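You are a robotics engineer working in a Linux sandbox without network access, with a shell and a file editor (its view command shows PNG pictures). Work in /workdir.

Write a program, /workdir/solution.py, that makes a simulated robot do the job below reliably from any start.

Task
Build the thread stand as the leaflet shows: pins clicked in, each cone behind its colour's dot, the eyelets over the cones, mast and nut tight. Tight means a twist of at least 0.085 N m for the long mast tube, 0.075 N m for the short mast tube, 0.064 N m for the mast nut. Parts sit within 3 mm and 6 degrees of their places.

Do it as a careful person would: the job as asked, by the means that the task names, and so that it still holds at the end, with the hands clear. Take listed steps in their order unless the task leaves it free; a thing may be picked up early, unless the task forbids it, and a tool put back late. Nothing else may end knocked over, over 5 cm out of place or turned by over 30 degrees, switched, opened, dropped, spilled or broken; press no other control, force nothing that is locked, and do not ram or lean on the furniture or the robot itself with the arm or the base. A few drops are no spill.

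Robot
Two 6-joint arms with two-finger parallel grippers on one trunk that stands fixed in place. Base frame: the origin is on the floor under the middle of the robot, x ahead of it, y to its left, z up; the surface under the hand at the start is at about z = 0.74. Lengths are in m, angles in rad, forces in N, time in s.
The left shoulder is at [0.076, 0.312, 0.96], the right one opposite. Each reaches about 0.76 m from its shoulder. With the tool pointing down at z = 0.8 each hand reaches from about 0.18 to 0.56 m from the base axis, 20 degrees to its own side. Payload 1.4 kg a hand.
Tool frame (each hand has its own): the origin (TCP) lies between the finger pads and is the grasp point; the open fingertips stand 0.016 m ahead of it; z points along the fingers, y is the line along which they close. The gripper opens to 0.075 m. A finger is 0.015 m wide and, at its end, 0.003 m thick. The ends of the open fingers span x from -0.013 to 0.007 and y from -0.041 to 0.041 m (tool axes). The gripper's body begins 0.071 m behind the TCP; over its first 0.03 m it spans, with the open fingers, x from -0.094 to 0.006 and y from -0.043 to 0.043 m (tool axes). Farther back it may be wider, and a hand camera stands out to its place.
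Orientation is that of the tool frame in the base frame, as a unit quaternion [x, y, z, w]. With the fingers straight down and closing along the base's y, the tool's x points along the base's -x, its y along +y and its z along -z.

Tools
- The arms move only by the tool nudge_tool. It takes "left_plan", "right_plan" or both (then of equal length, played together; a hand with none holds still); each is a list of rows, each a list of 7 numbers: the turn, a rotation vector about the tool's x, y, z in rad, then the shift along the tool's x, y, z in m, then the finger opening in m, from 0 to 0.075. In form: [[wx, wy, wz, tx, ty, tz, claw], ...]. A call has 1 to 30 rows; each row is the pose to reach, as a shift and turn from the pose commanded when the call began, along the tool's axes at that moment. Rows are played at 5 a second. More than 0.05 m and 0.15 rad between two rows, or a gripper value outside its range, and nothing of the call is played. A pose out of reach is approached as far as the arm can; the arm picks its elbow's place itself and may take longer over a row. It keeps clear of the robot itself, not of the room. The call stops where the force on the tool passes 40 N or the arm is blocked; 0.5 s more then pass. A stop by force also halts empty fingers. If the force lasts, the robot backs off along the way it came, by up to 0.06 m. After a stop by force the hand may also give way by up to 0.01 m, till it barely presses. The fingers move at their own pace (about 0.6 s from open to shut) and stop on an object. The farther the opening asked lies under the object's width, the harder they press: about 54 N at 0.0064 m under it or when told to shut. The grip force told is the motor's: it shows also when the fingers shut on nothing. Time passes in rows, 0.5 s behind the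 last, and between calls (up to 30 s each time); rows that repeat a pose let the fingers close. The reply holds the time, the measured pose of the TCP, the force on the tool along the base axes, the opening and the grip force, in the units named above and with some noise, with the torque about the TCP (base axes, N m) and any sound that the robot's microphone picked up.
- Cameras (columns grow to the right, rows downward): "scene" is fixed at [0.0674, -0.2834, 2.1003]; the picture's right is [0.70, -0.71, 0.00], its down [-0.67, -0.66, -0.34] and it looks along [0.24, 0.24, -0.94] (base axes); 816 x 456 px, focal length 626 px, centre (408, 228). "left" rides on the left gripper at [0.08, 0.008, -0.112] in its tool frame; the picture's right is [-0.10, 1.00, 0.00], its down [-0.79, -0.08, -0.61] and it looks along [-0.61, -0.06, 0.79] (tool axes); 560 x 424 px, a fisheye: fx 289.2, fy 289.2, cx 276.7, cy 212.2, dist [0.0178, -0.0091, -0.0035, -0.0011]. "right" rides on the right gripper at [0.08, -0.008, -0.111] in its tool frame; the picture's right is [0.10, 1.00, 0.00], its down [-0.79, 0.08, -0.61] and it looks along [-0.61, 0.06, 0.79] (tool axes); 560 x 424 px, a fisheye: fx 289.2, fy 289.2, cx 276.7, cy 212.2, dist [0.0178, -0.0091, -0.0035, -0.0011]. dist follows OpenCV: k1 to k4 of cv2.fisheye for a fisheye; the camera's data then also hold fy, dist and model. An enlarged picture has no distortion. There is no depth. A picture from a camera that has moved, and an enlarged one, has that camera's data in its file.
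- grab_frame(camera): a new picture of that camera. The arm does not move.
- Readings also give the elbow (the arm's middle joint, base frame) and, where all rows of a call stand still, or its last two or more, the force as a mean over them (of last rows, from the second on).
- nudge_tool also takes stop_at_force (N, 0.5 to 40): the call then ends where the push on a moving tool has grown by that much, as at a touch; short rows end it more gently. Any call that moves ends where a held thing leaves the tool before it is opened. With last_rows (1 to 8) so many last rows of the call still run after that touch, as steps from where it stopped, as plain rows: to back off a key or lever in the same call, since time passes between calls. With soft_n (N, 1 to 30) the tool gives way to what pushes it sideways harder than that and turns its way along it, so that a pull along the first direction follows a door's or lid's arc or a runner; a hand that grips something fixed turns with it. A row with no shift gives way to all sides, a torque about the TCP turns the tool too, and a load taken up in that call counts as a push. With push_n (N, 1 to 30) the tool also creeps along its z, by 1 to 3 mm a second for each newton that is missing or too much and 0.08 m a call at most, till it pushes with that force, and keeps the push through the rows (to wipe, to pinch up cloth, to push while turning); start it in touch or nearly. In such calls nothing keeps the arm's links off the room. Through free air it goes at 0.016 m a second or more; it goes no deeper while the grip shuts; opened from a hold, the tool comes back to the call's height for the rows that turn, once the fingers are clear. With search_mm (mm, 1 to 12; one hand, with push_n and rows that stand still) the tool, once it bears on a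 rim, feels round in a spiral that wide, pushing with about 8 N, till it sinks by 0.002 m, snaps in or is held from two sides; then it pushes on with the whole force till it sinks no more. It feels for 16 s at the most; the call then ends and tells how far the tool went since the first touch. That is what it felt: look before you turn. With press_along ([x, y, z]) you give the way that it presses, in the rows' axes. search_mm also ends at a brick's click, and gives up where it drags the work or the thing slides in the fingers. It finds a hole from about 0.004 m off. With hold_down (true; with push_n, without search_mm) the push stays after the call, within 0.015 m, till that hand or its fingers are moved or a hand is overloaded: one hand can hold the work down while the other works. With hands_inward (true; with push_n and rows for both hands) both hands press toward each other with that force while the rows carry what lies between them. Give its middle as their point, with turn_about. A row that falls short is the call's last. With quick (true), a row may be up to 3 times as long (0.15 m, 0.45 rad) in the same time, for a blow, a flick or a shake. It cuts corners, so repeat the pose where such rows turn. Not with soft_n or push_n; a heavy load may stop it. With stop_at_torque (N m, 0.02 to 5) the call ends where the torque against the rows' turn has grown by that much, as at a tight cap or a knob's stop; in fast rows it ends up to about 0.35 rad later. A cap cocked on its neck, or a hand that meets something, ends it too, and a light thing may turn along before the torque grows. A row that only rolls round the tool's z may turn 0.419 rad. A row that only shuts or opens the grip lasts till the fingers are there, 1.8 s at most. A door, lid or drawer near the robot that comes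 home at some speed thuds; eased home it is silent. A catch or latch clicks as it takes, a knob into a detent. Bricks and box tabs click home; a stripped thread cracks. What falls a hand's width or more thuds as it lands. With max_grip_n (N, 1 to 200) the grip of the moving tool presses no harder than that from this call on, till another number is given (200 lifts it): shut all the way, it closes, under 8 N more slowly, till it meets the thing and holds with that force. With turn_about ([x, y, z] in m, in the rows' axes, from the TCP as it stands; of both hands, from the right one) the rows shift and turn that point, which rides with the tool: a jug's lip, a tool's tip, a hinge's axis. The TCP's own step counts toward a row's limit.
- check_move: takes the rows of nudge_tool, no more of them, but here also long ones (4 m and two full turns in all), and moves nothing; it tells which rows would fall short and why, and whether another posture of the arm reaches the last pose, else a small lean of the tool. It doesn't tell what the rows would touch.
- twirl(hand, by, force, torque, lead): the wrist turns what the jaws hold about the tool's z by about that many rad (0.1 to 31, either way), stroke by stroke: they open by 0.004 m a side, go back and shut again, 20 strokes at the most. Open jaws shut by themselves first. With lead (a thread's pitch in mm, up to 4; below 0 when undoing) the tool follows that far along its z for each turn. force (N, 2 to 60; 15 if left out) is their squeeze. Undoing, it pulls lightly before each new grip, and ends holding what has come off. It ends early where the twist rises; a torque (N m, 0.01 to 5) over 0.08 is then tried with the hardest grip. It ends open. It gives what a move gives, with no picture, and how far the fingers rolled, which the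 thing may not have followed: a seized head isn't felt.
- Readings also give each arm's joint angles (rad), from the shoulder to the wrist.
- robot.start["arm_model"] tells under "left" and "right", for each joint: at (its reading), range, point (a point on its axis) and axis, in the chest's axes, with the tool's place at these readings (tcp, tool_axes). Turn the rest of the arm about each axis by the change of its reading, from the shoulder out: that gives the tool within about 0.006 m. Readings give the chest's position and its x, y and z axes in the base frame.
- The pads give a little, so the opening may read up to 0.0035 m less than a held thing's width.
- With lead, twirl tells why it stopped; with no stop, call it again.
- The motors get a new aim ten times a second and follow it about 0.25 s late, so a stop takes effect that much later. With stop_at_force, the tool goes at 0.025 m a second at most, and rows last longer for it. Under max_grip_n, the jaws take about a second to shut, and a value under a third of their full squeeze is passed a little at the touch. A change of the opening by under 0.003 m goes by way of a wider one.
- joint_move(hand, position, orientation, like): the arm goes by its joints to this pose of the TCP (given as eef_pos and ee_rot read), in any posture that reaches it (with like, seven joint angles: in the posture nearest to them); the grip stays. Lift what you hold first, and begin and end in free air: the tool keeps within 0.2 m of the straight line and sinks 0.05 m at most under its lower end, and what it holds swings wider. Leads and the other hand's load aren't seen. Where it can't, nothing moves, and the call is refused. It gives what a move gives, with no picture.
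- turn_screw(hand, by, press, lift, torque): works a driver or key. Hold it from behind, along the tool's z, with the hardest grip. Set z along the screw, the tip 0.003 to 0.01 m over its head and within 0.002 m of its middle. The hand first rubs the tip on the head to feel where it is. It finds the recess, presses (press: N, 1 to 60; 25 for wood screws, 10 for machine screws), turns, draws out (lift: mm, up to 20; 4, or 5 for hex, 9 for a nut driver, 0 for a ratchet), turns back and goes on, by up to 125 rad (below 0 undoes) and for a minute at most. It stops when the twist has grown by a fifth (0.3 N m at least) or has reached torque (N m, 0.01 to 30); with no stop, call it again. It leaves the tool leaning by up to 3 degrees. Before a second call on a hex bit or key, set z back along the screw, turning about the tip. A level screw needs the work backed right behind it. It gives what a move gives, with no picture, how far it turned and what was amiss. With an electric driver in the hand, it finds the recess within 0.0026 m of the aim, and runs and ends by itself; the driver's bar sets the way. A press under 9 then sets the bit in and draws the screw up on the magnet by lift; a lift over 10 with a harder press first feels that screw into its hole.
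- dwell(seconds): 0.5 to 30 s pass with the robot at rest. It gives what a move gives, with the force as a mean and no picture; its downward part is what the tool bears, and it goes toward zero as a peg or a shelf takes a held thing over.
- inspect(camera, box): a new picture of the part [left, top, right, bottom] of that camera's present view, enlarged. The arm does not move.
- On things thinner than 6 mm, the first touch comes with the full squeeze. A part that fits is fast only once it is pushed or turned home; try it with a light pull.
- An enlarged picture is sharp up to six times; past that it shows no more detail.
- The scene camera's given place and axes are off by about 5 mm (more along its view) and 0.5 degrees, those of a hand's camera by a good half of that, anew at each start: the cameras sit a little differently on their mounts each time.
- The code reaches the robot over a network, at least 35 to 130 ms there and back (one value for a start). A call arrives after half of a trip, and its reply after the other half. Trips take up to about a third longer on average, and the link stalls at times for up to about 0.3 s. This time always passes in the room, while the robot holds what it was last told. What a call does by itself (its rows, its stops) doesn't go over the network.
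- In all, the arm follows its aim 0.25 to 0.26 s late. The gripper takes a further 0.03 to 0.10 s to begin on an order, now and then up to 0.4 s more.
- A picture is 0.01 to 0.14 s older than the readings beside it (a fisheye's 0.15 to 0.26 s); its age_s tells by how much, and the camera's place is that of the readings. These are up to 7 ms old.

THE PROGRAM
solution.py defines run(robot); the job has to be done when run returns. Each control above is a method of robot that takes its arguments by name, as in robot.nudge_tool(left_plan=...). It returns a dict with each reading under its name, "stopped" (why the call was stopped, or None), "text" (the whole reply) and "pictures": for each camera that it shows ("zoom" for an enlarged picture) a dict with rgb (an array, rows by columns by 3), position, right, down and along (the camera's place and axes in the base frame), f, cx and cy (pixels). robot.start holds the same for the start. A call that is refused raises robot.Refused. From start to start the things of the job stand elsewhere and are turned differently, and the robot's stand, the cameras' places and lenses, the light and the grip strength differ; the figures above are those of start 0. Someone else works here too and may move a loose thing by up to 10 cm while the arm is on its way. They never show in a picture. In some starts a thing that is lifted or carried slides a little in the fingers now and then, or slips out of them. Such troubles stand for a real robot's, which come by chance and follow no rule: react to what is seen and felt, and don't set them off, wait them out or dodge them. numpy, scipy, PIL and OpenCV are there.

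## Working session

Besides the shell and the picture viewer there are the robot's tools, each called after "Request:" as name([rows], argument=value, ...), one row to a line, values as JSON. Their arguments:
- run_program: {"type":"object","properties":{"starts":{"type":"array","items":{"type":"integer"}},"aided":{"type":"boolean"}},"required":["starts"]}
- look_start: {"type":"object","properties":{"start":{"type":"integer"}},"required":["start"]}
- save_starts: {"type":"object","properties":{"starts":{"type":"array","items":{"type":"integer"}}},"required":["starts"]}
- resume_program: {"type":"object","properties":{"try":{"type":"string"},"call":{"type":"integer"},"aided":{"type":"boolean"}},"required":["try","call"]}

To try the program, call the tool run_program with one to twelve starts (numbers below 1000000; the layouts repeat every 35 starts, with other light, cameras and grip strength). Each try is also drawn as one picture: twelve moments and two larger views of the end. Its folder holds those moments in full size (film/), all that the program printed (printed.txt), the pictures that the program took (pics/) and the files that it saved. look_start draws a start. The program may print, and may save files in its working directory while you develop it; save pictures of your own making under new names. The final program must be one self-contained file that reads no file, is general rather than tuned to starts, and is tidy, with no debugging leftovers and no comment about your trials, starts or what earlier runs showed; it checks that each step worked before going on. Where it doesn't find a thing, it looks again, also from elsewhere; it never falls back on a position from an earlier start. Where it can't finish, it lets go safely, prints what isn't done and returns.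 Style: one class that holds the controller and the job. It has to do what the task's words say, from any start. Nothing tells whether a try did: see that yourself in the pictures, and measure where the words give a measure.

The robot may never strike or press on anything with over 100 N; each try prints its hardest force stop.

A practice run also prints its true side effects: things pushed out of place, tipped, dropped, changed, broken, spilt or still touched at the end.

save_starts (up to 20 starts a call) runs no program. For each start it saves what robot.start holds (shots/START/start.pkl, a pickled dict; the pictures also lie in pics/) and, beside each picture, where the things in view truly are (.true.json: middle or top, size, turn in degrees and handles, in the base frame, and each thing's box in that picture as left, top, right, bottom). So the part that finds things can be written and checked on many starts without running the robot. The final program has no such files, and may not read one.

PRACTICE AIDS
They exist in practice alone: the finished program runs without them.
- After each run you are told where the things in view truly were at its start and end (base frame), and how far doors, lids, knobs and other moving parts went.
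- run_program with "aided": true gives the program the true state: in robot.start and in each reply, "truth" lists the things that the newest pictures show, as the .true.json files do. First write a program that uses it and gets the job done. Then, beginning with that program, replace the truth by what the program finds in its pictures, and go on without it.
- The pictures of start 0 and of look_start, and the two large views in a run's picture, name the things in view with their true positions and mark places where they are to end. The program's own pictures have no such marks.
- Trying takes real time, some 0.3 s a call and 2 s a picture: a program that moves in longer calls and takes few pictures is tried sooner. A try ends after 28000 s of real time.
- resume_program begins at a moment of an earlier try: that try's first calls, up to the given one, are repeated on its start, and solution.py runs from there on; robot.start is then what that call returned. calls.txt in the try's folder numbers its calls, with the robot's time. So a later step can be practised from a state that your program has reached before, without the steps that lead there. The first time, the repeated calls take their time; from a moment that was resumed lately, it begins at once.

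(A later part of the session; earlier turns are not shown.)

```bash
cd /workdir; sed -n 1,50p src/c_shapes.py; cat src/d_finding.py src/e_kit.py
```

```text
# ---------------------------------------------------------------- shapes (given in mm, kept in m)

def turned(profile, at=(0, 0)):
    """A convex piece turned about z from (height, radius) pairs: its corners, finely and coarsely."""
    def corners(count, swell):
        angles = np.arange(count) * 2 * np.pi / count
        return np.array([[at[0] + swell * r * np.cos(a), at[1] + swell * r * np.sin(a), z] for z, r in profile for a in angles])
    ends = (profile[0], profile[-1])
    fine, slope = corners(40, 1.0), (ends[1][1] - ends[0][1]) / (ends[1][0] - ends[0][0])
    bulge = max(r - ends[0][1] - slope * (z - ends[0][0]) for z, r in profile)
    profile = [(z, r + bulge) for z, r in ends]
    return fine, corners(12, 1.02)


def block(xs, ys, zs):
    return (np.array(list(itertools.product(xs, ys, zs)), float),) * 2


def blade(profile, angle):
    """A thin upright plate through the z axis, from (height, radius) pairs."""
    return (np.array([(x, y, z) for z, r in profile for x in (-r, r) for y in (-0.8, 0.8)]) @ about(2, angle),) * 2


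def faces_of(corners):
    """The planes that bound a convex piece, always fourteen of them."""
    planes = ConvexHull(np.asarray(corners, float) / 1000).equations
    return np.resize(planes[np.unique(planes.round(4) + 0.0, axis=0, return_index=True)[1]], (14, 4))


def shape_of(*pieces, **more):
    """A shape's solid pieces, and points along its edges with the two faces that meet there."""
    edges = []
    for number, (corners, _) in enumerate(pieces):
        hull = ConvexHull(corners / 1000)
        for a, neighbours in enumerate(hull.neighbors):
            for b in neighbours[neighbours > a]:
                one, two = hull.equations[[a, b], :3]
                if one @ two < 0.9999:
                    start, end = hull.points[np.intersect1d(hull.simplices[a], hull.simplices[b])]
                    count = max(1, round(np.linalg.norm(end - start) / 0.002))
                    edges += [[*start + (end - start) * (k + 0.5) / count, *unit(end - start), *one, *two, number,
                               np.linalg.norm(end - start) / count] for k in range(count)]
    edges, corners = np.array(edges), np.vstack([piece[0] for piece in pieces]) / 1000
    cloud = edges[np.unique(np.rint(edges[:, :3] / 0.006), axis=0, return_index=True)[1], :3]
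    return Record(cloud=cloud, points=edges[:, :3], along=edges[:, 3:6], faces=(edges[:, 6:9], edges[:, 9:12]), piece=edges[:, 12].astype(int),
                  lengths=edges[:, 13], solids=np.array([faces_of(piece[1]) for piece in pieces]), corners=corners,
                  pieces=[piece[1] / 1000 for piece in pieces],
                  middle=(corners.min(axis=0) + corners.max(axis=0)) / 2, span=np.ptp(corners, axis=0), height=corners[:, 2].max(), **more)


# ---------------------------------------------------------------- finding parts in pictures

HUES = {'yellow': (0.22, -1.15), 'green': (-0.55, -0.48), 'red': (1.15, 0.0), 'blue': (-0.47, 0.36)}


def layer(view, name):
    """A map of a view: its lightness, its glints, the run of its edges, its dark things or those of a colour."""
    if name not in view.maps:
        light = np.log(cv2.GaussianBlur(np.float32(view.rgb), (0, 0), 0.7) + 12)
        hue = light[..., ::2] - light[..., 1:2]
        if name == 'light':
            value = light.mean(axis=2)
        elif name == 'glint':
            specks = cv2.morphologyEx(light.mean(axis=2), cv2.MORPH_TOPHAT, cv2.getStructuringElement(cv2.MORPH_ELLIPSE, (9, 9)))
            value = cv2.GaussianBlur(cv2.dilate(np.tanh(specks / 0.2), np.ones((3, 3), np.uint8)), (0, 0), 1.0)
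        elif name == 'grain':
            down, right = np.gradient(light, axis=(0, 1))
            moments = np.stack([right ** 2 - down ** 2, 2 * right * down, right ** 2 + down ** 2], axis=2).mean(axis=3)
            moments = cv2.GaussianBlur(moments, (0, 0), 1.2)
            value = moments[..., :2] / (moments[..., 2:] + 0.012 ** 2)
        elif name == 'dark':
            value = 6 * hue.mean(axis=2).clip(-0.15, 0.03) - 2 * light.max(axis=2) - 3 * np.maximum(np.linalg.norm(hue, axis=2) - 0.25, 0)
        else:
            share = hue @ [1, 1j] / complex(*HUES[name])
            value = np.clip(2.5 * (share.real - 1.5 * np.abs(share.imag)) - 0.5, 0, 1)
        view.maps[name] = np.float32(value)
    return view.maps[name]


def without(view, pieces, before=None):
    """A view with some convex pieces, given by their corners, left out of what it shows; or only those before a point."""
    free, eye = np.ones_like(view.free), view.pose[:3, 3]
    for corners in pieces:
        corners = corners[(corners - eye) @ view.pose[:3, 2] > 0.01]
        if len(corners) > 2 and (before is None or np.linalg.norm((corners.mean(axis=0) - eye)[:2]) < np.linalg.norm((before - eye)[:2])):
            cv2.fillConvexPoly(free, cv2.convexHull(np.int32(np.rint(project(view, corners)))), 0)
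    return Record(**{**vars(view), 'free': view.free * cv2.erode(free, np.ones((3, 3), np.uint8))})


def shown(view, points):
    """Whether a view shows these points near enough to tell anything about them."""
    sight = points - view.pose[:3, 3]
    free = sample(view.free, project(view, points).reshape(-1, 1, 2)).reshape(points.shape[:-1])
    return (free > 0.99) & (np.linalg.norm(sight, axis=-1) < view.reach) & (sight @ view.pose[:3, 2] > 0.04)


def nearest_views(views, point, most):
    return sorted((view for view in views if shown(view, point[None])[0]), key=lambda view: np.linalg.norm(view.pose[:3, 3] - point))[:most]


def pooled(views, points, measure):
    """The mean of a measure over the views that show each point. What only one view speaks for counts little."""
    values, weights = np.zeros((2, len(views) + 1, len(points)))
    for k, view in enumerate(views):
        rows = np.flatnonzero(shown(view, points))
        if len(rows):
            values[k, rows], weights[k, rows] = measure(view, rows)
            weights[k] *= np.minimum(0.3 / np.linalg.norm(points - view.pose[:3, 3], axis=1), 1.5)
    weights[(values * weights).argmax(axis=0), np.arange(len(points))] *= 0.3
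    return (values * weights).sum(axis=0) / (weights.sum(axis=0) + 0.3)


def circle(count, radius=1.0):
    angles = np.arange(count) * 2 * np.pi / count
    return radius * np.c_[np.cos(angles), np.sin(angles), 0 * angles]


def peaks(points, votes, spacing, least, most):
    """The numbers of the points with most votes, each some way off the ones before."""
    found, votes = [], votes.copy()
    while len(found) < most and votes.max(initial=0) > least:
        found.append(int(np.argmax(votes)))
        votes[np.linalg.norm(points - points[found[-1]], axis=1) < spacing] = 0
    return found


def blob_votes(views, name, points, inner, outer):
    """How much each point looks like the middle of a dark or coloured blob whose size lies between two radii."""
    def measure(view, rows):
        middle = project(view, points[rows])[:, None]
        scale = view.f / np.linalg.norm(points[rows] - view.pose[:3, 3], axis=1)[:, None, None]
        within = sample(layer(view, name), middle + scale * circle(6, inner)[:, :2]).mean(axis=1)
        round_it = np.sort(sample(layer(view, name), middle + scale * circle(12, outer)[:, :2]), axis=1)[:, 7]
        return np.clip(within - round_it, 0, 1), 1
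    return pooled(views, points, measure)


def rod_scores(shape, frames, views):
    """How well the two sides of a rod's shaft and the glint of its tip show, for each of many poses."""
    lines = carry(frames, np.linspace(0.017, shape.shaft[0] - 0.004, 7)[:, None] * UP)
    tips = carry(frames, (shape.height - 0.002) * UP)

    def sides(view, rows):
        pixels = project(view, lines[rows])
        run = pixels[:, -1] - pixels[:, 0]
        normal = unit(run[:, ::-1] * [1, -1])
        half = (shape.shaft[1] * view.f / np.linalg.norm(lines[rows] - view.pose[:3, 3], axis=2))[..., None] * normal[:, None]
        double = np.c_[normal[:, 0] ** 2 - normal[:, 1] ** 2, 2 * normal[:, 0] * normal[:, 1]][:, None]
        one, two = ((sample(layer(view, 'grain'), pixels + sign * half) * double).sum(axis=2) for sign in (1, -1))
        free = sample(view.free, pixels)
        value = ((0.25 * (one + two) + 0.5 * np.minimum(one, two)) * free).sum(axis=1) / (free.sum(axis=1) + 1e-6)
        return np.maximum(value, 0), free.mean(axis=1) * np.minimum(np.linalg.norm(run, axis=1) / 30, 1)

    def tip(view, rows):
        return sample(layer(view, 'glint'), project(view, tips[rows, None]))[:, 0], 1

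    return np.sqrt(pooled(views, lines[:, 3], sides) * pooled(views, tips, tip))


def silhouette_scores(shape, name, frames, views):
    """How well a round shape's silhouette parts something dark or coloured from the ground, for each of many poses."""
    corners = carry(frames, shape.hull)

    def measure(view, rows):
        pixels = project(view, corners[rows])
        hull = np.take_along_axis(pixels, (pixels @ circle(16)[:, :2].T).argmax(axis=1)[..., None], axis=1)
        sides = np.roll(hull, -1, axis=1) - hull
        rim = np.concatenate([hull + share * sides for share in (0.25, 0.75)], axis=1)
        outward = np.tile(unit(sides[..., ::-1] * [1, -1]), (1, 2, 1))
        step = np.clip(0.0018 * view.f / np.linalg.norm(corners[rows, 0] - view.pose[:3, 3], axis=1), 1.6, 4)[:, None, None]
        beyond, within, deep = (sample(layer(view, name), places) for places in (
            rim + step * outward, rim - step * outward, 0.5 * (rim + pixels.mean(axis=1, keepdims=True))))
        lengths = np.tile(np.linalg.norm(sides, axis=2), (1, 2))
        weights = lengths * sample(view.free, rim + step * outward)
        value = 0.6 * np.tanh(1.5 * (within - beyond)) + 0.4 * np.tanh(1.5 * (deep - beyond))
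        return (value * weights).sum(axis=1) / (weights.sum(axis=1) + 1e-6), weights.sum(axis=1) / lengths.sum(axis=1)
    return pooled(views, carry(frames, shape.middle), measure)


def bore_scores(shape, frames, views):
    """How well the dark bore shows in the end that faces the camera, for each of many poses."""
    def measure(view, rows):
        facing = (unit(view.pose[:3, 3] - frames[rows, :3, 3]) * frames[rows, :3, 2]).sum(axis=1)
        low, high = (np.vstack([circle(4, 0.4 * radius), circle(8, radius + 0.0014)]) + height * UP
                     for radius, height in zip(shape.bores, (0, shape.height)))
        points = np.where(facing[:, None, None] > 0, carry(frames[rows], high), carry(frames[rows], low))
        light = sample(layer(view, 'light'), project(view, points))
        return np.tanh((np.sort(light[:, 4:], axis=1)[:, :5].mean(axis=1) - light[:, :4].mean(axis=1)) / 0.25), facing ** 2
    return pooled(views, carry(frames, shape.middle), measure)


def strokes(count, radius, height, way, *faces):
    """A ring of short lines (mm): each one's middle, its run and the two faces that show it, given outward, onward and upward."""
    axes = np.stack([circle(count), np.cross(UP, circle(count)), np.tile(UP, (count, 1))], axis=1)
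    return np.array([np.divide([radius, 0, height], 1000), np.divide(way, 1000), *faces]) @ axes


FLANK = (1, 0, 0.25)
FINS = np.vstack([*(strokes(12, 17.5 - 0.12 * height, height, (-1.2, 0, 10), FLANK, FLANK) for height in (8, 18, 28)),
                  strokes(20, 19, 1, (0, 12, 0), FLANK, -UP), strokes(8, 4.8, 0, (0, 6, 0), -UP, -UP),
                  strokes(8, 5, 34, (0, 6, 0), UP, UP), strokes(12, 11, 34, (6, 0, 0), UP, UP)])


def fin_scores(shape, frames, views):
    """How well the edges in pictures run as a holder's fins and rims do, whatever lies behind it, for each of many poses."""
    def measure(view, rows):
        sights = unit(carry(inverse(frames[rows]), view.pose[:3, 3])[:, None] - FINS[:, 0])
        facing = np.einsum('nsd,sfd->nsf', sights, FINS[:, 2:]).max(axis=2)
        pixels = project(view, carry(frames[rows], FINS[:, 0]))
        run = (project(view, carry(frames[rows], FINS[:, 0] + 0.2 * FINS[:, 1])) - pixels) @ [1, 1j]
        lengths = np.abs(run) * np.clip(4 * facing, 0, 1)
        weights, value = lengths * sample(view.free, pixels), -(sample(layer(view, 'grain'), pixels) @ [1, 1j] * np.exp(-2j * np.angle(run))).real
        return (value * weights).sum(axis=1) / (weights.sum(axis=1) + 1e-9), weights.sum(axis=1) / lengths.sum(axis=1)
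    return pooled(views, carry(frames, shape.middle), measure)


def blob_scores(shape, name, views, frames):
    """How well a dark or coloured round part shows, for each of many poses."""
    silhouette, bore = silhouette_scores(shape, name, frames, views), bore_scores(shape, frames, views)
    if hasattr(shape, 'finned'):
        return 0.7 * fin_scores(shape, frames, views) + 0.3 * silhouette + 0.15 * bore
    return 0.75 * silhouette + 0.25 * bore


def resting(shape, places, axes):
    """Poses of a round shape that touches the ground, its middle over some places and its axis along some ways."""
    places, axes = np.broadcast_arrays(places, unit(axes))
    across = unit(np.cross([0.01, 1, 0.013], axes))
    turns = np.stack([across, np.cross(axes, across), axes], axis=-1)
    frames = pose(places - turns @ shape.middle, turns)
    points = carry(frames, np.vstack([shape.cloud[::2], *shape.pieces]))
    return shifted(frames, (ground_at(points) - points[..., 2]).max(axis=-1)[..., None] * UP)


def settled(shape, frame):
    """A measured pose of a stubby part, brought to rest on the ground; upright where it leans only a little on level ground."""
    if not hasattr(shape, 'hull'):
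        return frame
    level = np.ptp(ground_at(carry(frame, shape.hull))) == 0
    rest = resting(shape, carry(frame, shape.middle), UP if level and frame[2, 2] > 0.97 else frame[:3, 2])
    return rest if level else shifted(frame, UP * np.clip(rest[2, 3] - frame[2, 3], -0.003, 0.003))


def improve(shape, score, place, axis, spread, lean):
    """Improves a resting pose by trying ever smaller changes of its place and of its axis."""
    random = np.random.default_rng(0)
    best = np.r_[place, axis]
    for size in (1, 0.6, 0.35, 0.2):
        tries = best + size * random.normal(size=(150, 6)) * [spread, spread, 0, lean, lean, lean]
        best = tries[np.argsort(score(resting(shape, tries[:, :3], tries[:, 3:])))[-6:]].mean(axis=0)
    frame = resting(shape, best[:3], best[3:])
    return Record(frame=frame, score=score(frame[None])[0])


def blob_poses(shape, name, views, place):
    """The likely poses of a dark or coloured round part near a place. Any but the upright one has to fit clearly better."""
    score = functools.partial(blob_scores, shape, name, views)
    standing = improve(shape, score, place, UP, 0.006, 0)
    places = carry(standing.frame, shape.middle) + np.random.default_rng(0).normal(size=(40, 3)) * (0.002 + 0.08 * shape.height)
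    axes = np.vstack([circle(count, np.sin(tilt)) + np.cos(tilt) * UP
                      for tilt, count in ((0.3, 8), (0.55, 8), (np.pi / 2 + shape.taper, 20), (np.pi, 1))])
    scores = score(resting(shape, places, axes[:, None]).reshape(-1, 4, 4)).reshape(len(axes), -1)
    others = [improve(shape, score, places[scores[k].argmax()], axes[k], 0.001 + 0.04 * shape.height, 0.1) for k in peaks(axes, scores.max(axis=1), 0.45, 0, 4)]
    level = np.ptp(ground_at(carry(standing.frame, shape.hull))) == 0
    return [standing] + [Record(frame=one.frame, score=one.score - 0.03) for one in others if one.frame[2, 2] < 0.98 or not level]


def find_blobs(kind, name, views, cells, known, most):
    """The likeliest poses of cones of a colour, or of dark holders or nuts."""
    shape = SHAPES[kind]
    radius, points = shape.corners[:, 0].max(), cells + 0.4 * shape.height * UP
    votes = blob_votes([without(view, known) for view in views], name, points, 0.35 * radius, max(1.5 * radius, 0.6 * shape.height))
    return [one for k in peaks(points, votes, 1.8 * radius, 0.3, most)
            for one in blob_poses(shape, name, [without(view, known, points[k]) for view in nearest_views(views, points[k], 8)], points[k])]


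def find_rods(kind, views, cells, known, most):
    """The likeliest poses of standing pins or tubes."""
    shape, found = SHAPES[kind], []
    for k in peaks(cells, rod_scores(shape, pose(cells), [without(view, known) for view in views]), 0.012, 0.2, most):
        near = [without(view, known, cells[k]) for view in nearest_views(views, cells[k] + shape.middle, 8)]
        rod = improve(shape, lambda frames: rod_scores(shape, frames, near), cells[k], UP, 0.003, 0)
        fit = fit_shape(shape, rod.frame, [(view, []) for view in near], slides(0.0015, 0.0015, 0.001) + tilts(0.015, 0.015))
        found.append(Record(frame=fit.frame, score=0.9 * np.sqrt(rod.score * fit.share)))
    return found


def find_arm(views, cells, known):
    """The likeliest poses of the guide arm, from the colours of its eyelets and the outline of its bar."""
    views, points, found = [without(view, known) for view in views], cells[cells[:, 2] < 0] + 0.015 * UP, []
    spots_of = [points[peaks(points, blob_votes(views, colour, points, 0.004, 0.012), 0.02, 0.05, 4)] for colour in COLOURS]
    for a, b in itertools.combinations(range(4), 2):
        for one, two in itertools.product(spots_of[a], spots_of[b]):
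            scale = complex(*(two - one)[:2]) / complex(*(EYELETS[b] - EYELETS[a])[:2])
            turn = about(2, np.angle(scale))
            frame = pose((one + two - turn @ (EYELETS[a] + EYELETS[b])) / 2, turn)
            if abs(abs(scale) - 1) < 0.1 and all(max(np.divide(apart(frame, old.frame), (0.008, 0.1))) > 1 for old in found):
                fit = fit_shape(SHAPES['arm'], frame, [(view, []) for view in nearest_views(views, frame[:3, 3], 5)],
                                slides(0.003, 0.003, 0.005) + tilts(0, 0, 0.04))
                found.append(Record(frame=fit.frame, score=fit.share))
    return found


def find_leaflet(views):
    """The pose of the leaflet's lower edge, from the line of shadow under it; None where that does not show."""
    xs, ys = np.arange(0.1, 0.3, 0.002), np.arange(-0.42, 0.42, 0.004)
    points = np.stack(np.meshgrid(xs, ys, [TABLE]), axis=-1).reshape(-1, 3)

    def measure(view, rows):
        light = sample(layer(view, 'light'), project(view, points[rows, None] + np.outer([0, -0.009, 0.006], [1, 0, 0])))
        return np.clip((light[:, 1:].min(axis=1) - light[:, 0]) / 0.06, 0, 1), 1

    shadow = np.float32(pooled(views, points, measure)).reshape(len(ys), len(xs))
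    x, y, turn = np.mgrid[0.13:0.23:0.003, -0.16:0.16:0.008, -0.3:0.3:0.015].reshape(3, -1)
    frames = pose(np.c_[x, y, np.full(len(x), TABLE)], about(2, turn))
    edges = (carry(frames, np.outer(np.linspace(-0.21, 0.21, 50), [0, 1, 0]))[..., :2] - [xs[0], ys[0]]) / [0.002, 0.004]
    scores = np.concatenate([sample(shadow, some).mean(axis=1) for some in np.array_split(edges, 4)])
    return frames[scores.argmax()] if scores.max() > 0.25 else None


# ---------------------------------------------------------------- the kit

KIT = [('cone', colour) for colour in COLOURS] + [(kind, None) for kind in 4 * ['holder'] + ['nut', 'arm', 'long tube', 'short tube'] + 4 * ['pin']]
HOVER, STAND_OFF, LIFT, REST_DEPTH = 0.02, 0.05, 0.035, 0.014
PECKS = np.vstack([np.zeros(3), circle(6, 0.0018), circle(12, 0.0035)])
SURE, LIKELY, FAINT = 0.6, 0.5, 0.3
TIGHT, STROKE_STEP = 0.13, 7.5 * DEG
LEANS = (-60, -45, -25, 0, 15, 30, 38, 45, 52, 60, 67, 75, 90, 112, 135)


def grasps_of(holds, leans, headings=range(0, 360, 10)):
    """Tool poses in a part's frame: a row for each hold and lean, a column for each heading."""
    rows = np.array([(height / 1000, ahead / 1000, lean * DEG) for height, ahead in holds for lean in leans])
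    return pose(rows[:, None, :1] * UP, leaning(np.array(headings) * DEG, rows[:, 2:])) @ pose(-rows[:, None, 1:2] * UP)


def handling(holds, width, opening, squeeze, stands=False, early=(0,), rests=(), headings=range(0, 360, 10), leans=LEANS, thread=None):
    """How a kind of part is handled; lengths in mm, forces in N.
    holds: the heights where it may be pinched, each with how far ahead of the pads' middle; width: what the fingers then span.
    stands: whether it may be stood on the table. early: how far above its seat it may be let go.
    rests: where blocks stand under it on the board."""
    costs = np.array([[0.6 * rank + abs(lean * DEG - 0.75)] for rank in range(len(holds)) for lean in leans])
    return Record(grasps=grasps_of(holds, leans, headings), costs=costs, hold=np.array(holds[0]) / 1000, width=width / 1000,
                  opening=opening / 1000, squeeze=squeeze, stands=stands, early=np.array(early) / 1000, rests=np.array(rests) / 1000, thread=thread)


def thread(run, turns, squeeze):
    """run: how far (mm) a part is drawn in by its thread, in about so many turns. The squeeze (N) limits the twist
    that it is given; the mast is made tighter than the nut, lest the nut turn it."""
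    return Record(run=run / 1000, turns=turns, squeeze=squeeze)


HANDLING = {
    'cone': handling([(78, 0)], 39, 58, 30, stands=True),
    'holder': handling([(21, 4), (25, 9)], 33, 54, 30, stands=True, early=(0, 15, 30)),
    'nut': handling([(14, 8), (10, 12)], 24, 40, 25, stands=True, thread=thread(6, 6.3, 24)),
    'arm': handling([(11, 8)], 18, 36, 40, rests=[(0, -70), (0, 70)], headings=(77, 83, 90, 97, 103, 257, 263, 270, 277, 283),
                    leans=(0, 15, 30, 38, 45, 49, 52, 54)),
    'pin': handling([(80, 0), (84, 12)], 8, 30, 200, rests=[(0, 0)]),
    'long tube': handling([(100, 0), (90, 10)], 17, 40, 200, rests=[(0, 0)], thread=thread(4, 3, 46)),
    'short tube': handling([(68, 0), (64, 10)], 14, 36, 200, rests=[(0, 0)], thread=thread(4, 3, 50)),
}
PINCHES = grasps_of([(0, 5), (0, 9)], range(-133, 134, 4))


def errand(kind, place, depth, guide, colour=None):
    """A step of the leaflet: a part goes to a place, depth (mm) below the mouth where it meets its guide (None: a hole)."""
    return Record(kind=kind, colour=colour, seat=pose(place), depth=depth / 1000, guide=guide, name=' '.join(filter(None, (colour, kind))))


ERRANDS = ([errand('long tube', STUD, 14, 'stud'), errand('short tube', STUD + 0.115 * UP, 12, 'long tube')]
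           + [errand('pin', hole - 0.011 * UP, 11, None) for hole in HOLES[::-1]]
           + [errand('holder', hole + 0.003 * UP, 83, 'pin') for hole in HOLES[::-1]]
           + [errand('cone', hole, 86, 'holder', colour) for hole, colour in zip(HOLES[::-1], COLOURS[::-1])]
           + [errand('arm', STUD + 0.195 * UP, 24, 'short tube'), errand('nut', STUD + 0.209 * UP, 10, 'short tube')])


def lies(frame):
    return abs(frame[2, 2]) < 0.5


def sways(part, frame, size):
    """The ways in which a part may be turned from a pose, as far as they show."""
    return tilts(size, size, 2 * size * (part.kind == 'arm' or lies(frame)))


def levelled(frame):
    """A round part's frame turned about its own axis until its y is level."""
    across = unit(np.cross(UP, frame[:3, 2])) if abs(frame[2, 2]) < 0.99 else unit(np.cross(frame[:3, 2], [1, 0, 0]))
    return pose(frame[:3, 3], np.stack([np.cross(across, frame[:3, 2]), across, frame[:3, 2]], axis=1))
```

```bash
cd /workdir; sed -n 1,330p src/m_class.py
```

```text
# ---------------------------------------------------------------- the arm's errors and bulk

FIT_SPREAD = np.r_[np.array([8, 1, 1, 3, 2, 2]) * DEG, [0.06] * 3, [0.0015] * 3, [0.35 * DEG] * 3, [0.012] * 3]
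STIFFNESS = np.array([200, 200, 200, 12, 12, 12])
LINK_RADIUS, FAR = 0.045, 0.03
TABLE_HEIGHT = 0.74


def true_frames(arm, q, fit):
    """Where the tool and the camera truly are at these read joint angles, by a fit of the arm's errors."""
    tool = shifted(arm.root, fit[6:9]) @ forward(arm.links, q + joint_errors(arm, q, fit)) @ pose(fit[9:12])
    return tool, tool @ pose(turn=spin(fit[12:15])) @ arm.eye


def joint_errors(arm, q, fit):
    """Fixed offsets, and sag that grows with each pitch joint's lever to the hand's weight."""
    tool, chain = forward(arm.links, q, joints=True)
    lever = (chain[..., 3:4, :] + 0.06 * tool[..., None, :3, 2] - chain[..., :3, :])[..., :2]
    errors = np.zeros(np.shape(q)) + fit[:6]
    errors[..., 1:4] += (0.015 + fit[15:18]) * (lever[..., 0] * np.cos(q[..., :1]) + lever[..., 1] * np.sin(q[..., :1]))
    return errors


def fit_errors(arm):
    """The arm's errors that best explain all its sightings of the plate's marks.
    The pattern within a picture counts for more than its place, which the joints' play blurs."""
    q = np.array([s.q for s in arm.sightings])
    owner = np.concatenate([[k] * len(s.points) for k, s in enumerate(arm.sightings)])
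    points, seen = (np.vstack([getattr(s, name) for s in arm.sightings]) for name in ('points', 'rays'))
    weights = (np.eye(len(owner)) - 0.82 * (owner[:, None] == owner) / np.bincount(owner)[owner]) / 0.001

    def misses(scaled):
        cameras = true_frames(arm, q, scaled * FIT_SPREAD)[1][owner]
        due = unit(np.einsum('nij,ni->nj', cameras[:, :3, :3], points - cameras[:, :3, 3]))
        return np.r_[(weights @ (due - seen)).ravel(), scaled]

    return least_squares(misses, arm.fit / FIT_SPREAD, loss='soft_l1', f_scale=3, max_nfev=25).x * FIT_SPREAD


def information(arm, q):
    """What a sighting of the plate's marks from each of some postures tells about the arm's errors."""
    seen = np.array([unit(carry(inverse(true_frames(arm, q, arm.fit + step * FIT_SPREAD)[1]), MARKS)) for step in 1e-3 * np.eye(19, 18)])
    slopes = (seen[:18] - seen[18]).reshape(18, len(q), 3 * len(MARKS)) / (1e-3 * 0.004)
    return np.einsum('anm,bnm->nab', slopes, slopes)


def pushing(arm, q, point, force):
    """The angles that the soft joints have to aim at, for a point on the tool to push straight down with a force."""
    heights = carry(forward(arm.links, q + 1e-4 * np.eye(7, 6)), point)[:, 2]
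    return q - force * (heights[:6] - heights[6]) / 1e-4 / STIFFNESS


def base_of(arm):
    """The robot's base frame, by where an arm's shoulder turns out to be."""
    return swung(shifted(arm.root, arm.fit[6:9]), carry(arm.root, arm.links.foot) + arm.fit[6:9], arm.fit[0])


def link_balls(arm, q):
    """Points along the arm from the elbow to the wrist."""
    chain = carry(arm.root, forward(arm.links, q, joints=True)[1]) + arm.fit[6:9]
    return np.clip(1 - np.abs(np.subtract.outer([0.5, 1, 1.25, 1.5, 1.75, 2, 3, 4], range(5))), 0, 1) @ chain


# ---------------------------------------------------------------- the controller and the job

class ThreadStandBuilder:

    def __init__(self, robot):
        self.robot = robot
        self.reply = start = robot.start
        chest = pose(start['chest position'], np.array(start['chest axes']).T)
        self.arms = {}
        for side in SIDES:
            model, lens = start['arm_model'][side], view_of(start['pictures'][side])
            tool = chest @ pose(model['tcp'], Rotation.from_matrix(np.array(model['tool_axes']).T).as_matrix())
            mount = inverse(tool) @ lens.told
            self.arms[side] = Record(links=links_of(start, side), root=pose([-0.4, 0, TABLE - TABLE_HEIGHT]), fit=np.zeros(18),
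                                     sightings=[], lens=lens, mount=mount, eye=mount, eye_shifts=[], masks={},
                                     aim=tool, trim=np.zeros(3), opening=OPEN, held=None, barred=[])
        self.plate, self.base = np.eye(4), None
        self.stud = Record(kind='stud', colour=None, frame=pose(STUD), seat=pose(STUD))
        self.parts = [self.stud] + [Record(kind=kind, colour=colour, frame=None, seat=None, home=None, doubted=None) for kind, colour in KIT]
        self.fixtures = [BENCH.cloud]
        self.leaflet = ANY_LEAFLET / 1000
        self.searching = True
        self.clicks = 0
        self.slipped = False

    # ------------------------------------------------------------ readings

    def call(self, name, **arguments):
        reply = getattr(self.robot, name)(**arguments)
        if 'left_eef_pos' in reply:
            self.reply = reply
        self.clicks += any(sound in str(reply.get('heard')) for sound in ('snap', 'click'))
        self.slipped |= 'left the tool' in str(reply.get('stopped'))
        return reply

    def read(self, side):
        return pose(self.reply[side + '_eef_pos'], Rotation.from_quat(self.reply[side + '_ee_rot']).as_matrix())

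    def gap(self, side):
        return self.reply[side + '_finger_gap']

    def to_true(self, side, read):
        arm = self.arms[side]
        return true_frames(arm, backward(arm.links, read)[0], arm.fit)[0]

    def joints_for(self, side, tool):
        """The joint angles to be read where the tool truly has these poses, and the room to their limits."""
        arm = self.arms[side]
        q, room = backward(arm.links, inverse(shifted(arm.root, arm.fit[6:9])) @ tool @ pose(-arm.fit[9:12]))
        q = q - joint_errors(arm, q, arm.fit)
        return q, np.minimum(room, np.minimum(q - arm.links.limits[:, 0], arm.links.limits[:, 1] - q).min(axis=-1))

    def tool(self, side):
        return self.to_true(side, self.read(side))

    def aim(self, side):
        """Where a hand's present command is meant to bring it."""
        return shifted(self.to_true(side, self.arms[side].aim), -self.arms[side].trim)

    def frame_of(self, part):
        for side, arm in self.arms.items():
            if arm.held is part:
                return self.tool(side) @ part.grip
        return part.frame if part.seat is None else self.plate @ part.seat

    def known(self, skip=()):
        """The shape and pose of each part whose place is known."""
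        return [(SHAPES[part.kind], self.frame_of(part)) for part in self.parts
                if part.frame is not None and not any(part is one for one in skip)]

    # ------------------------------------------------------------ moving

    def commands(self, side, poses):
        """The poses to ask for, so that the tool comes to these true ones."""
        arm = self.arms[side]
        return forward(arm.links, self.joints_for(side, shifted(np.reshape(poses, (-1, 4, 4)), arm.trim))[0])

    def rows(self, side, commands, opening):
        steps = inverse(self.arms[side].aim) @ np.array(commands)
        return np.c_[spin_of(steps[:, :3, :3]), steps[:, :3, 3], np.full(len(steps), opening)]

    def play(self, side, poses, opening=None, pace=0.2, **options):
        """Takes the tool through true poses with the fingers at one opening. True if nothing stopped it.
        pace is the most that one of the big joints may turn in a row."""
        arm = self.arms[side]
        arm.opening = arm.opening if opening is None else opening
        rows = []
        for ends in itertools.pairwise([arm.aim, *self.commands(side, poses)]):
            (distance, angle), swing = apart(*ends), np.ptp(backward(arm.links, np.array(ends))[0][:, :4], axis=0).max()
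            count = max(1, int(np.ceil(max(distance / 0.049, angle / 0.147, min(swing, 1) / pace))))
            rows.extend(between(*ends, np.arange(1, count + 1) / count))
        while rows:
            plan = self.rows(side, rows[:30], arm.opening)
            count = int(np.argmax(np.r_[np.linalg.norm(plan[:, :3], axis=1), 9] > 2.8))
            reply = self.call('nudge_tool', **{side + '_plan': plan[:count].tolist()}, **options)
            arm.aim, rows = rows[count - 1], rows[count:]
            distance, angle = apart(arm.aim, self.read(side))
            if reply['stopped'] or ('out of reach' in reply['text'] and (distance > 0.005 or angle > 2 * DEG)):
                arm.aim = self.read(side)
                return False
        return True

    def make_up(self, side, tool, gains):
        """Trims the coming commands by a share of what the soft joints have left over, at the fingers or at the foot of what they hold."""
        arm = self.arms[side]
        point = arm.held.grip[:3, 3] if arm.held else np.zeros(3)
        miss = carry(tool, point) - carry(self.tool(side), point)
        arm.trim = np.clip(arm.trim + gains * miss.clip(-0.008, 0.008), -0.015, 0.015)
        return np.linalg.norm(miss)

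    def steer(self, side, tool, gains=0.7):
        """Goes to a pose near by and comes to rest there. Gives how far off it is."""
        return self.make_up(side, tool, gains) if self.play(side, [tool] * 2) else np.inf

    def close_in(self, side, tool, stand_off):
        """Brings the open fingers along their length to a pose. True if nothing was in their way."""
        trim = self.arms[side].trim
        for step, back in enumerate((*np.arange(stand_off - 0.008, 0.002, -0.009), 0, 0, 0)):
            miss = self.steer(side, tool @ pose(-back * UP))
            if miss > (0.007 if step > 1 else 0.02):
                self.arms[side].trim = trim
                return False
            if back == 0 and miss < 0.001:
                break
        return True

    # ------------------------------------------------------------ keeping clear

    def surroundings(self, side, skip=(), alone=False, berth=0.025):
        """What a hand has to keep clear of, as balls and big solids. The other arm is given a berth; alone leaves it out."""
        arm, other = self.arms[side], self.arms[OTHER[side]]
        clouds = self.fixtures + [carry(frame, shape.cloud) for shape, frame in self.known([arm.held, *skip])]
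        balls = [np.pad(np.vstack(clouds), ((0, 0), (0, 1)))]
        if not alone:
            links = link_balls(other, backward(other.links, other.aim)[0])
            balls += [np.c_[carry(self.aim(OTHER[side]), HAND_BALLS[:, :3]), HAND_BALLS[:, 3] + berth],
                      np.c_[links, np.full(len(links), LINK_RADIUS + berth)]]
        solids = [*GROUND, WALL, faces_of(1000 * self.leaflet), *self.trunk(side)]
        solids += [UNSEEN] * self.searching
        return Record(centres=np.vstack(balls)[:, :3].T.copy(), radii=np.vstack(balls)[:, 3], few=np.vstack([balls[0][::19], *balls[1:]]),
                      solids=np.array(solids))

    def trunk(self, side):
        return solids_at(TRUNK.solids, base_of(self.arms[side]) if self.base is None else self.base)

    def clearance(self, side, tools, gap, around, load=None):
        """How near the arm comes to anything at each of these poses, up to FAR; load is a held part."""
        solids, corners = gripper(gap).solids, gripper(gap).corners
        if load:
            solids = np.vstack([solids, solids_at(SHAPES[load.kind].solids, load.grip)])
            corners = np.vstack([corners, carry(load.grip, SHAPES[load.kind].cloud[::3])])
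        low, high = corners.min(axis=0)[:, None] - FAR, corners.max(axis=0)[:, None] + FAR
        links = link_balls(self.arms[side], self.joints_for(side, tools)[0])
        rooms = np.minimum(outside(around.solids, carry(tools, corners)).min(axis=1) + 0.003,
                           (cdist(links.reshape(-1, 3), around.few[:, :3]) - around.few[:, 3]).reshape(len(tools), -1).min(axis=1) - LINK_RADIUS)
        for k in np.flatnonzero(rooms > -0.002):
            local = tools[k, :3, :3].T @ (around.centres - tools[k, :3, 3:])
            near = np.maximum(low - local, local - high).max(axis=0) < around.radii
            rooms[k] = min(rooms[k], (outside(solids, local[:, near].T) - around.radii[near]).min(initial=FAR))
        return np.minimum(rooms, FAR)

    def way_to(self, side, goal, gap):
        """Poses that lead through free air to a goal, round whatever is in the way; None if there are none."""
        arm = self.arms[side]
        ends, load = np.array([self.aim(side), goal]), arm.held
        first, last = self.joints_for(side, ends)[0]
        crowded, tight = (self.clearance(side, ends, gap, self.surroundings(side, alone=alone), load) - 0.002 for alone in (False, True))
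        around = self.surroundings(side, berth=0.025 + min(0, (crowded - tight.clip(max=0.012)).min()))

        def poses(q):
            return true_frames(arm, q, arm.fit)[0]

        def leg(a, b, step):
            distance, angle = apart(*poses(np.array([a, b])))
            count = int(max(distance / 0.045, angle / 0.135, np.abs(b - a).max() / 0.16) / step) + 1
            return poses(np.linspace(a, b, count + 1)[1:])

        def free(a, b):
            tools = leg(a, b, 0.35)
            away = np.linalg.norm(tools[:, None, :3, 3] - ends[:, :3, 3], axis=2)
            needed = np.minimum(tight + 0.6 * away, tight.clip(0, 0.012) + 0.15 * away).min(axis=1).clip(max=0.022)
            return all((self.clearance(side, tools[k::5], gap, around, load) >= needed[k::5]).all() for k in range(min(5, len(tools))))

        def vias(end, count):
            shifts = [up * UP - back * end[:3, 2] for up in (0, 0.03, 0.06, 0.1, 0.15, 0.22) for back in (0, 0.05, 0.1)]
            tools = [shifted(end, np.array(shifts[1:]))]
            if count:
                random = np.random.default_rng(1)
                places = end[:3, 3] + random.normal([-0.05, 0, 0.1], [0.07, 0.1, 0.06], (count, 3))
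                tools.append(pose(places, spin(random.normal(0, 0.4, (count, 3))) @ end[:3, :3]))
            q, room = self.joints_for(side, np.vstack(tools))
            return list(q[room > 0.02])

        for count in (0, 30, 150):
            outs, ins, known = [first] + vias(ends[0], count), [last] + vias(ends[1], count), {}
            ways = sorted(itertools.product(range(len(outs)), range(len(ins))), key=lambda way: sum(
                np.abs(b - a).max() + 0.1 * np.any(a != b) for a, b in itertools.pairwise([first, outs[way[0]], ins[way[1]], last])))
            for i, j in ways:
                legs = ((('out', i), first, outs[i]), ((i, j), outs[i], ins[j]), (('in', j), ins[j], last))
                legs = [(key, a, b) for key, a, b in legs if np.any(a != b)]
                if all(known[key] if key in known else known.setdefault(key, free(a, b)) for key, a, b in legs[::2] + legs[1:2]):
                    return [tool for _, a, b in legs for tool in (*leg(a, b, 1), poses(b))] or [goal]
                if len(known) > 400:
                    break
        return None

    def travel(self, side, goal, opening=None):
        """Takes the hand through free air to a pose. True if it got there."""
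        way = self.way_to(side, goal, max(self.gap(side), opening or 0))
        arrived = way is not None and self.play(side, way, opening)
        if arrived:
            self.make_up(side, goal, 0.4)
        return arrived

    def park(self, side, opening=None):
        """Takes a hand out of the way, high up on its own side."""
        rest = self.to_true(side, pose([0.27, 0.37 * SIGN[side], 1.04], leaning(0.2 * SIGN[side], 0.2)))
        for _ in range(4):
            if apart(self.aim(side), rest)[0] < 0.02 or self.travel(side, rest, opening):
                return
            self.play(side, shifted(self.tool(side), 0.025 * UP))
        raise RuntimeError('the %s hand could not get out of the way' % side)

    # ------------------------------------------------------------ looking

    def place_view(self, view):
        arm = self.arms[view.side]
        view.tool, view.pose = true_frames(arm, view.q, arm.fit)
        if view.bend is not None:
            view.free = view.past_hand * unhidden(view, view.pose, self.trunk(view.side))
        return view

    def take(self, side, box=None):
        """A picture from a hand's camera, whole or enlarged, with the pose that it was truly taken from."""
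        arm = self.arms[side]
        if box is None:
            view = view_of(self.call('grab_frame', camera=side)['pictures'][side])
        else:
            view = view_of(self.call('inspect', camera=side, box=[int(round(v)) for v in box])['pictures']['zoom'])
        view.side, view.past_hand = side, self.free_mask(side)
        view.q = backward(arm.links, view.told @ inverse(arm.mount))[0]
        return self.place_view(view)

    def zoom(self, side, points, margin=20):
        """An enlarged picture that shows these points."""
        arm = self.arms[side]
        pixels = to_pixels(arm.lens, carry(inverse(self.tool(side) @ arm.eye), np.reshape(points, (-1, 3))))
        size = np.array(arm.lens.rgb.shape[1::-1])
        low = np.clip(pixels.min(axis=0) - margin, 0, size - 30)
        return self.take(side, [*low, *np.clip(pixels.max(axis=0) + margin, low + 30, size)])

    def free_mask(self, side):
        """Which pixels of a hand's camera see past its own gripper."""
        arm, gap = self.arms[side], round(self.gap(side) / 0.003) * 0.003
        if gap not in arm.masks:
            arm.masks[gap] = unhidden(arm.lens, arm.eye, gripper(gap).solids[:8])
        return arm.masks[gap]

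    def screens(self, side, skip=(), own=True):
        """The solids that may hide something from a hand's camera."""
        other = OTHER[side]
        return np.vstack([solids_at(gripper(self.gap(side)).solids[:7 * own], self.tool(side)), self.trunk(side),
                          solids_at(gripper(self.gap(other)).solids, self.tool(other))]
                         + [solids_at(shape.solids, frame) for shape, frame in self.known(skip)])
```

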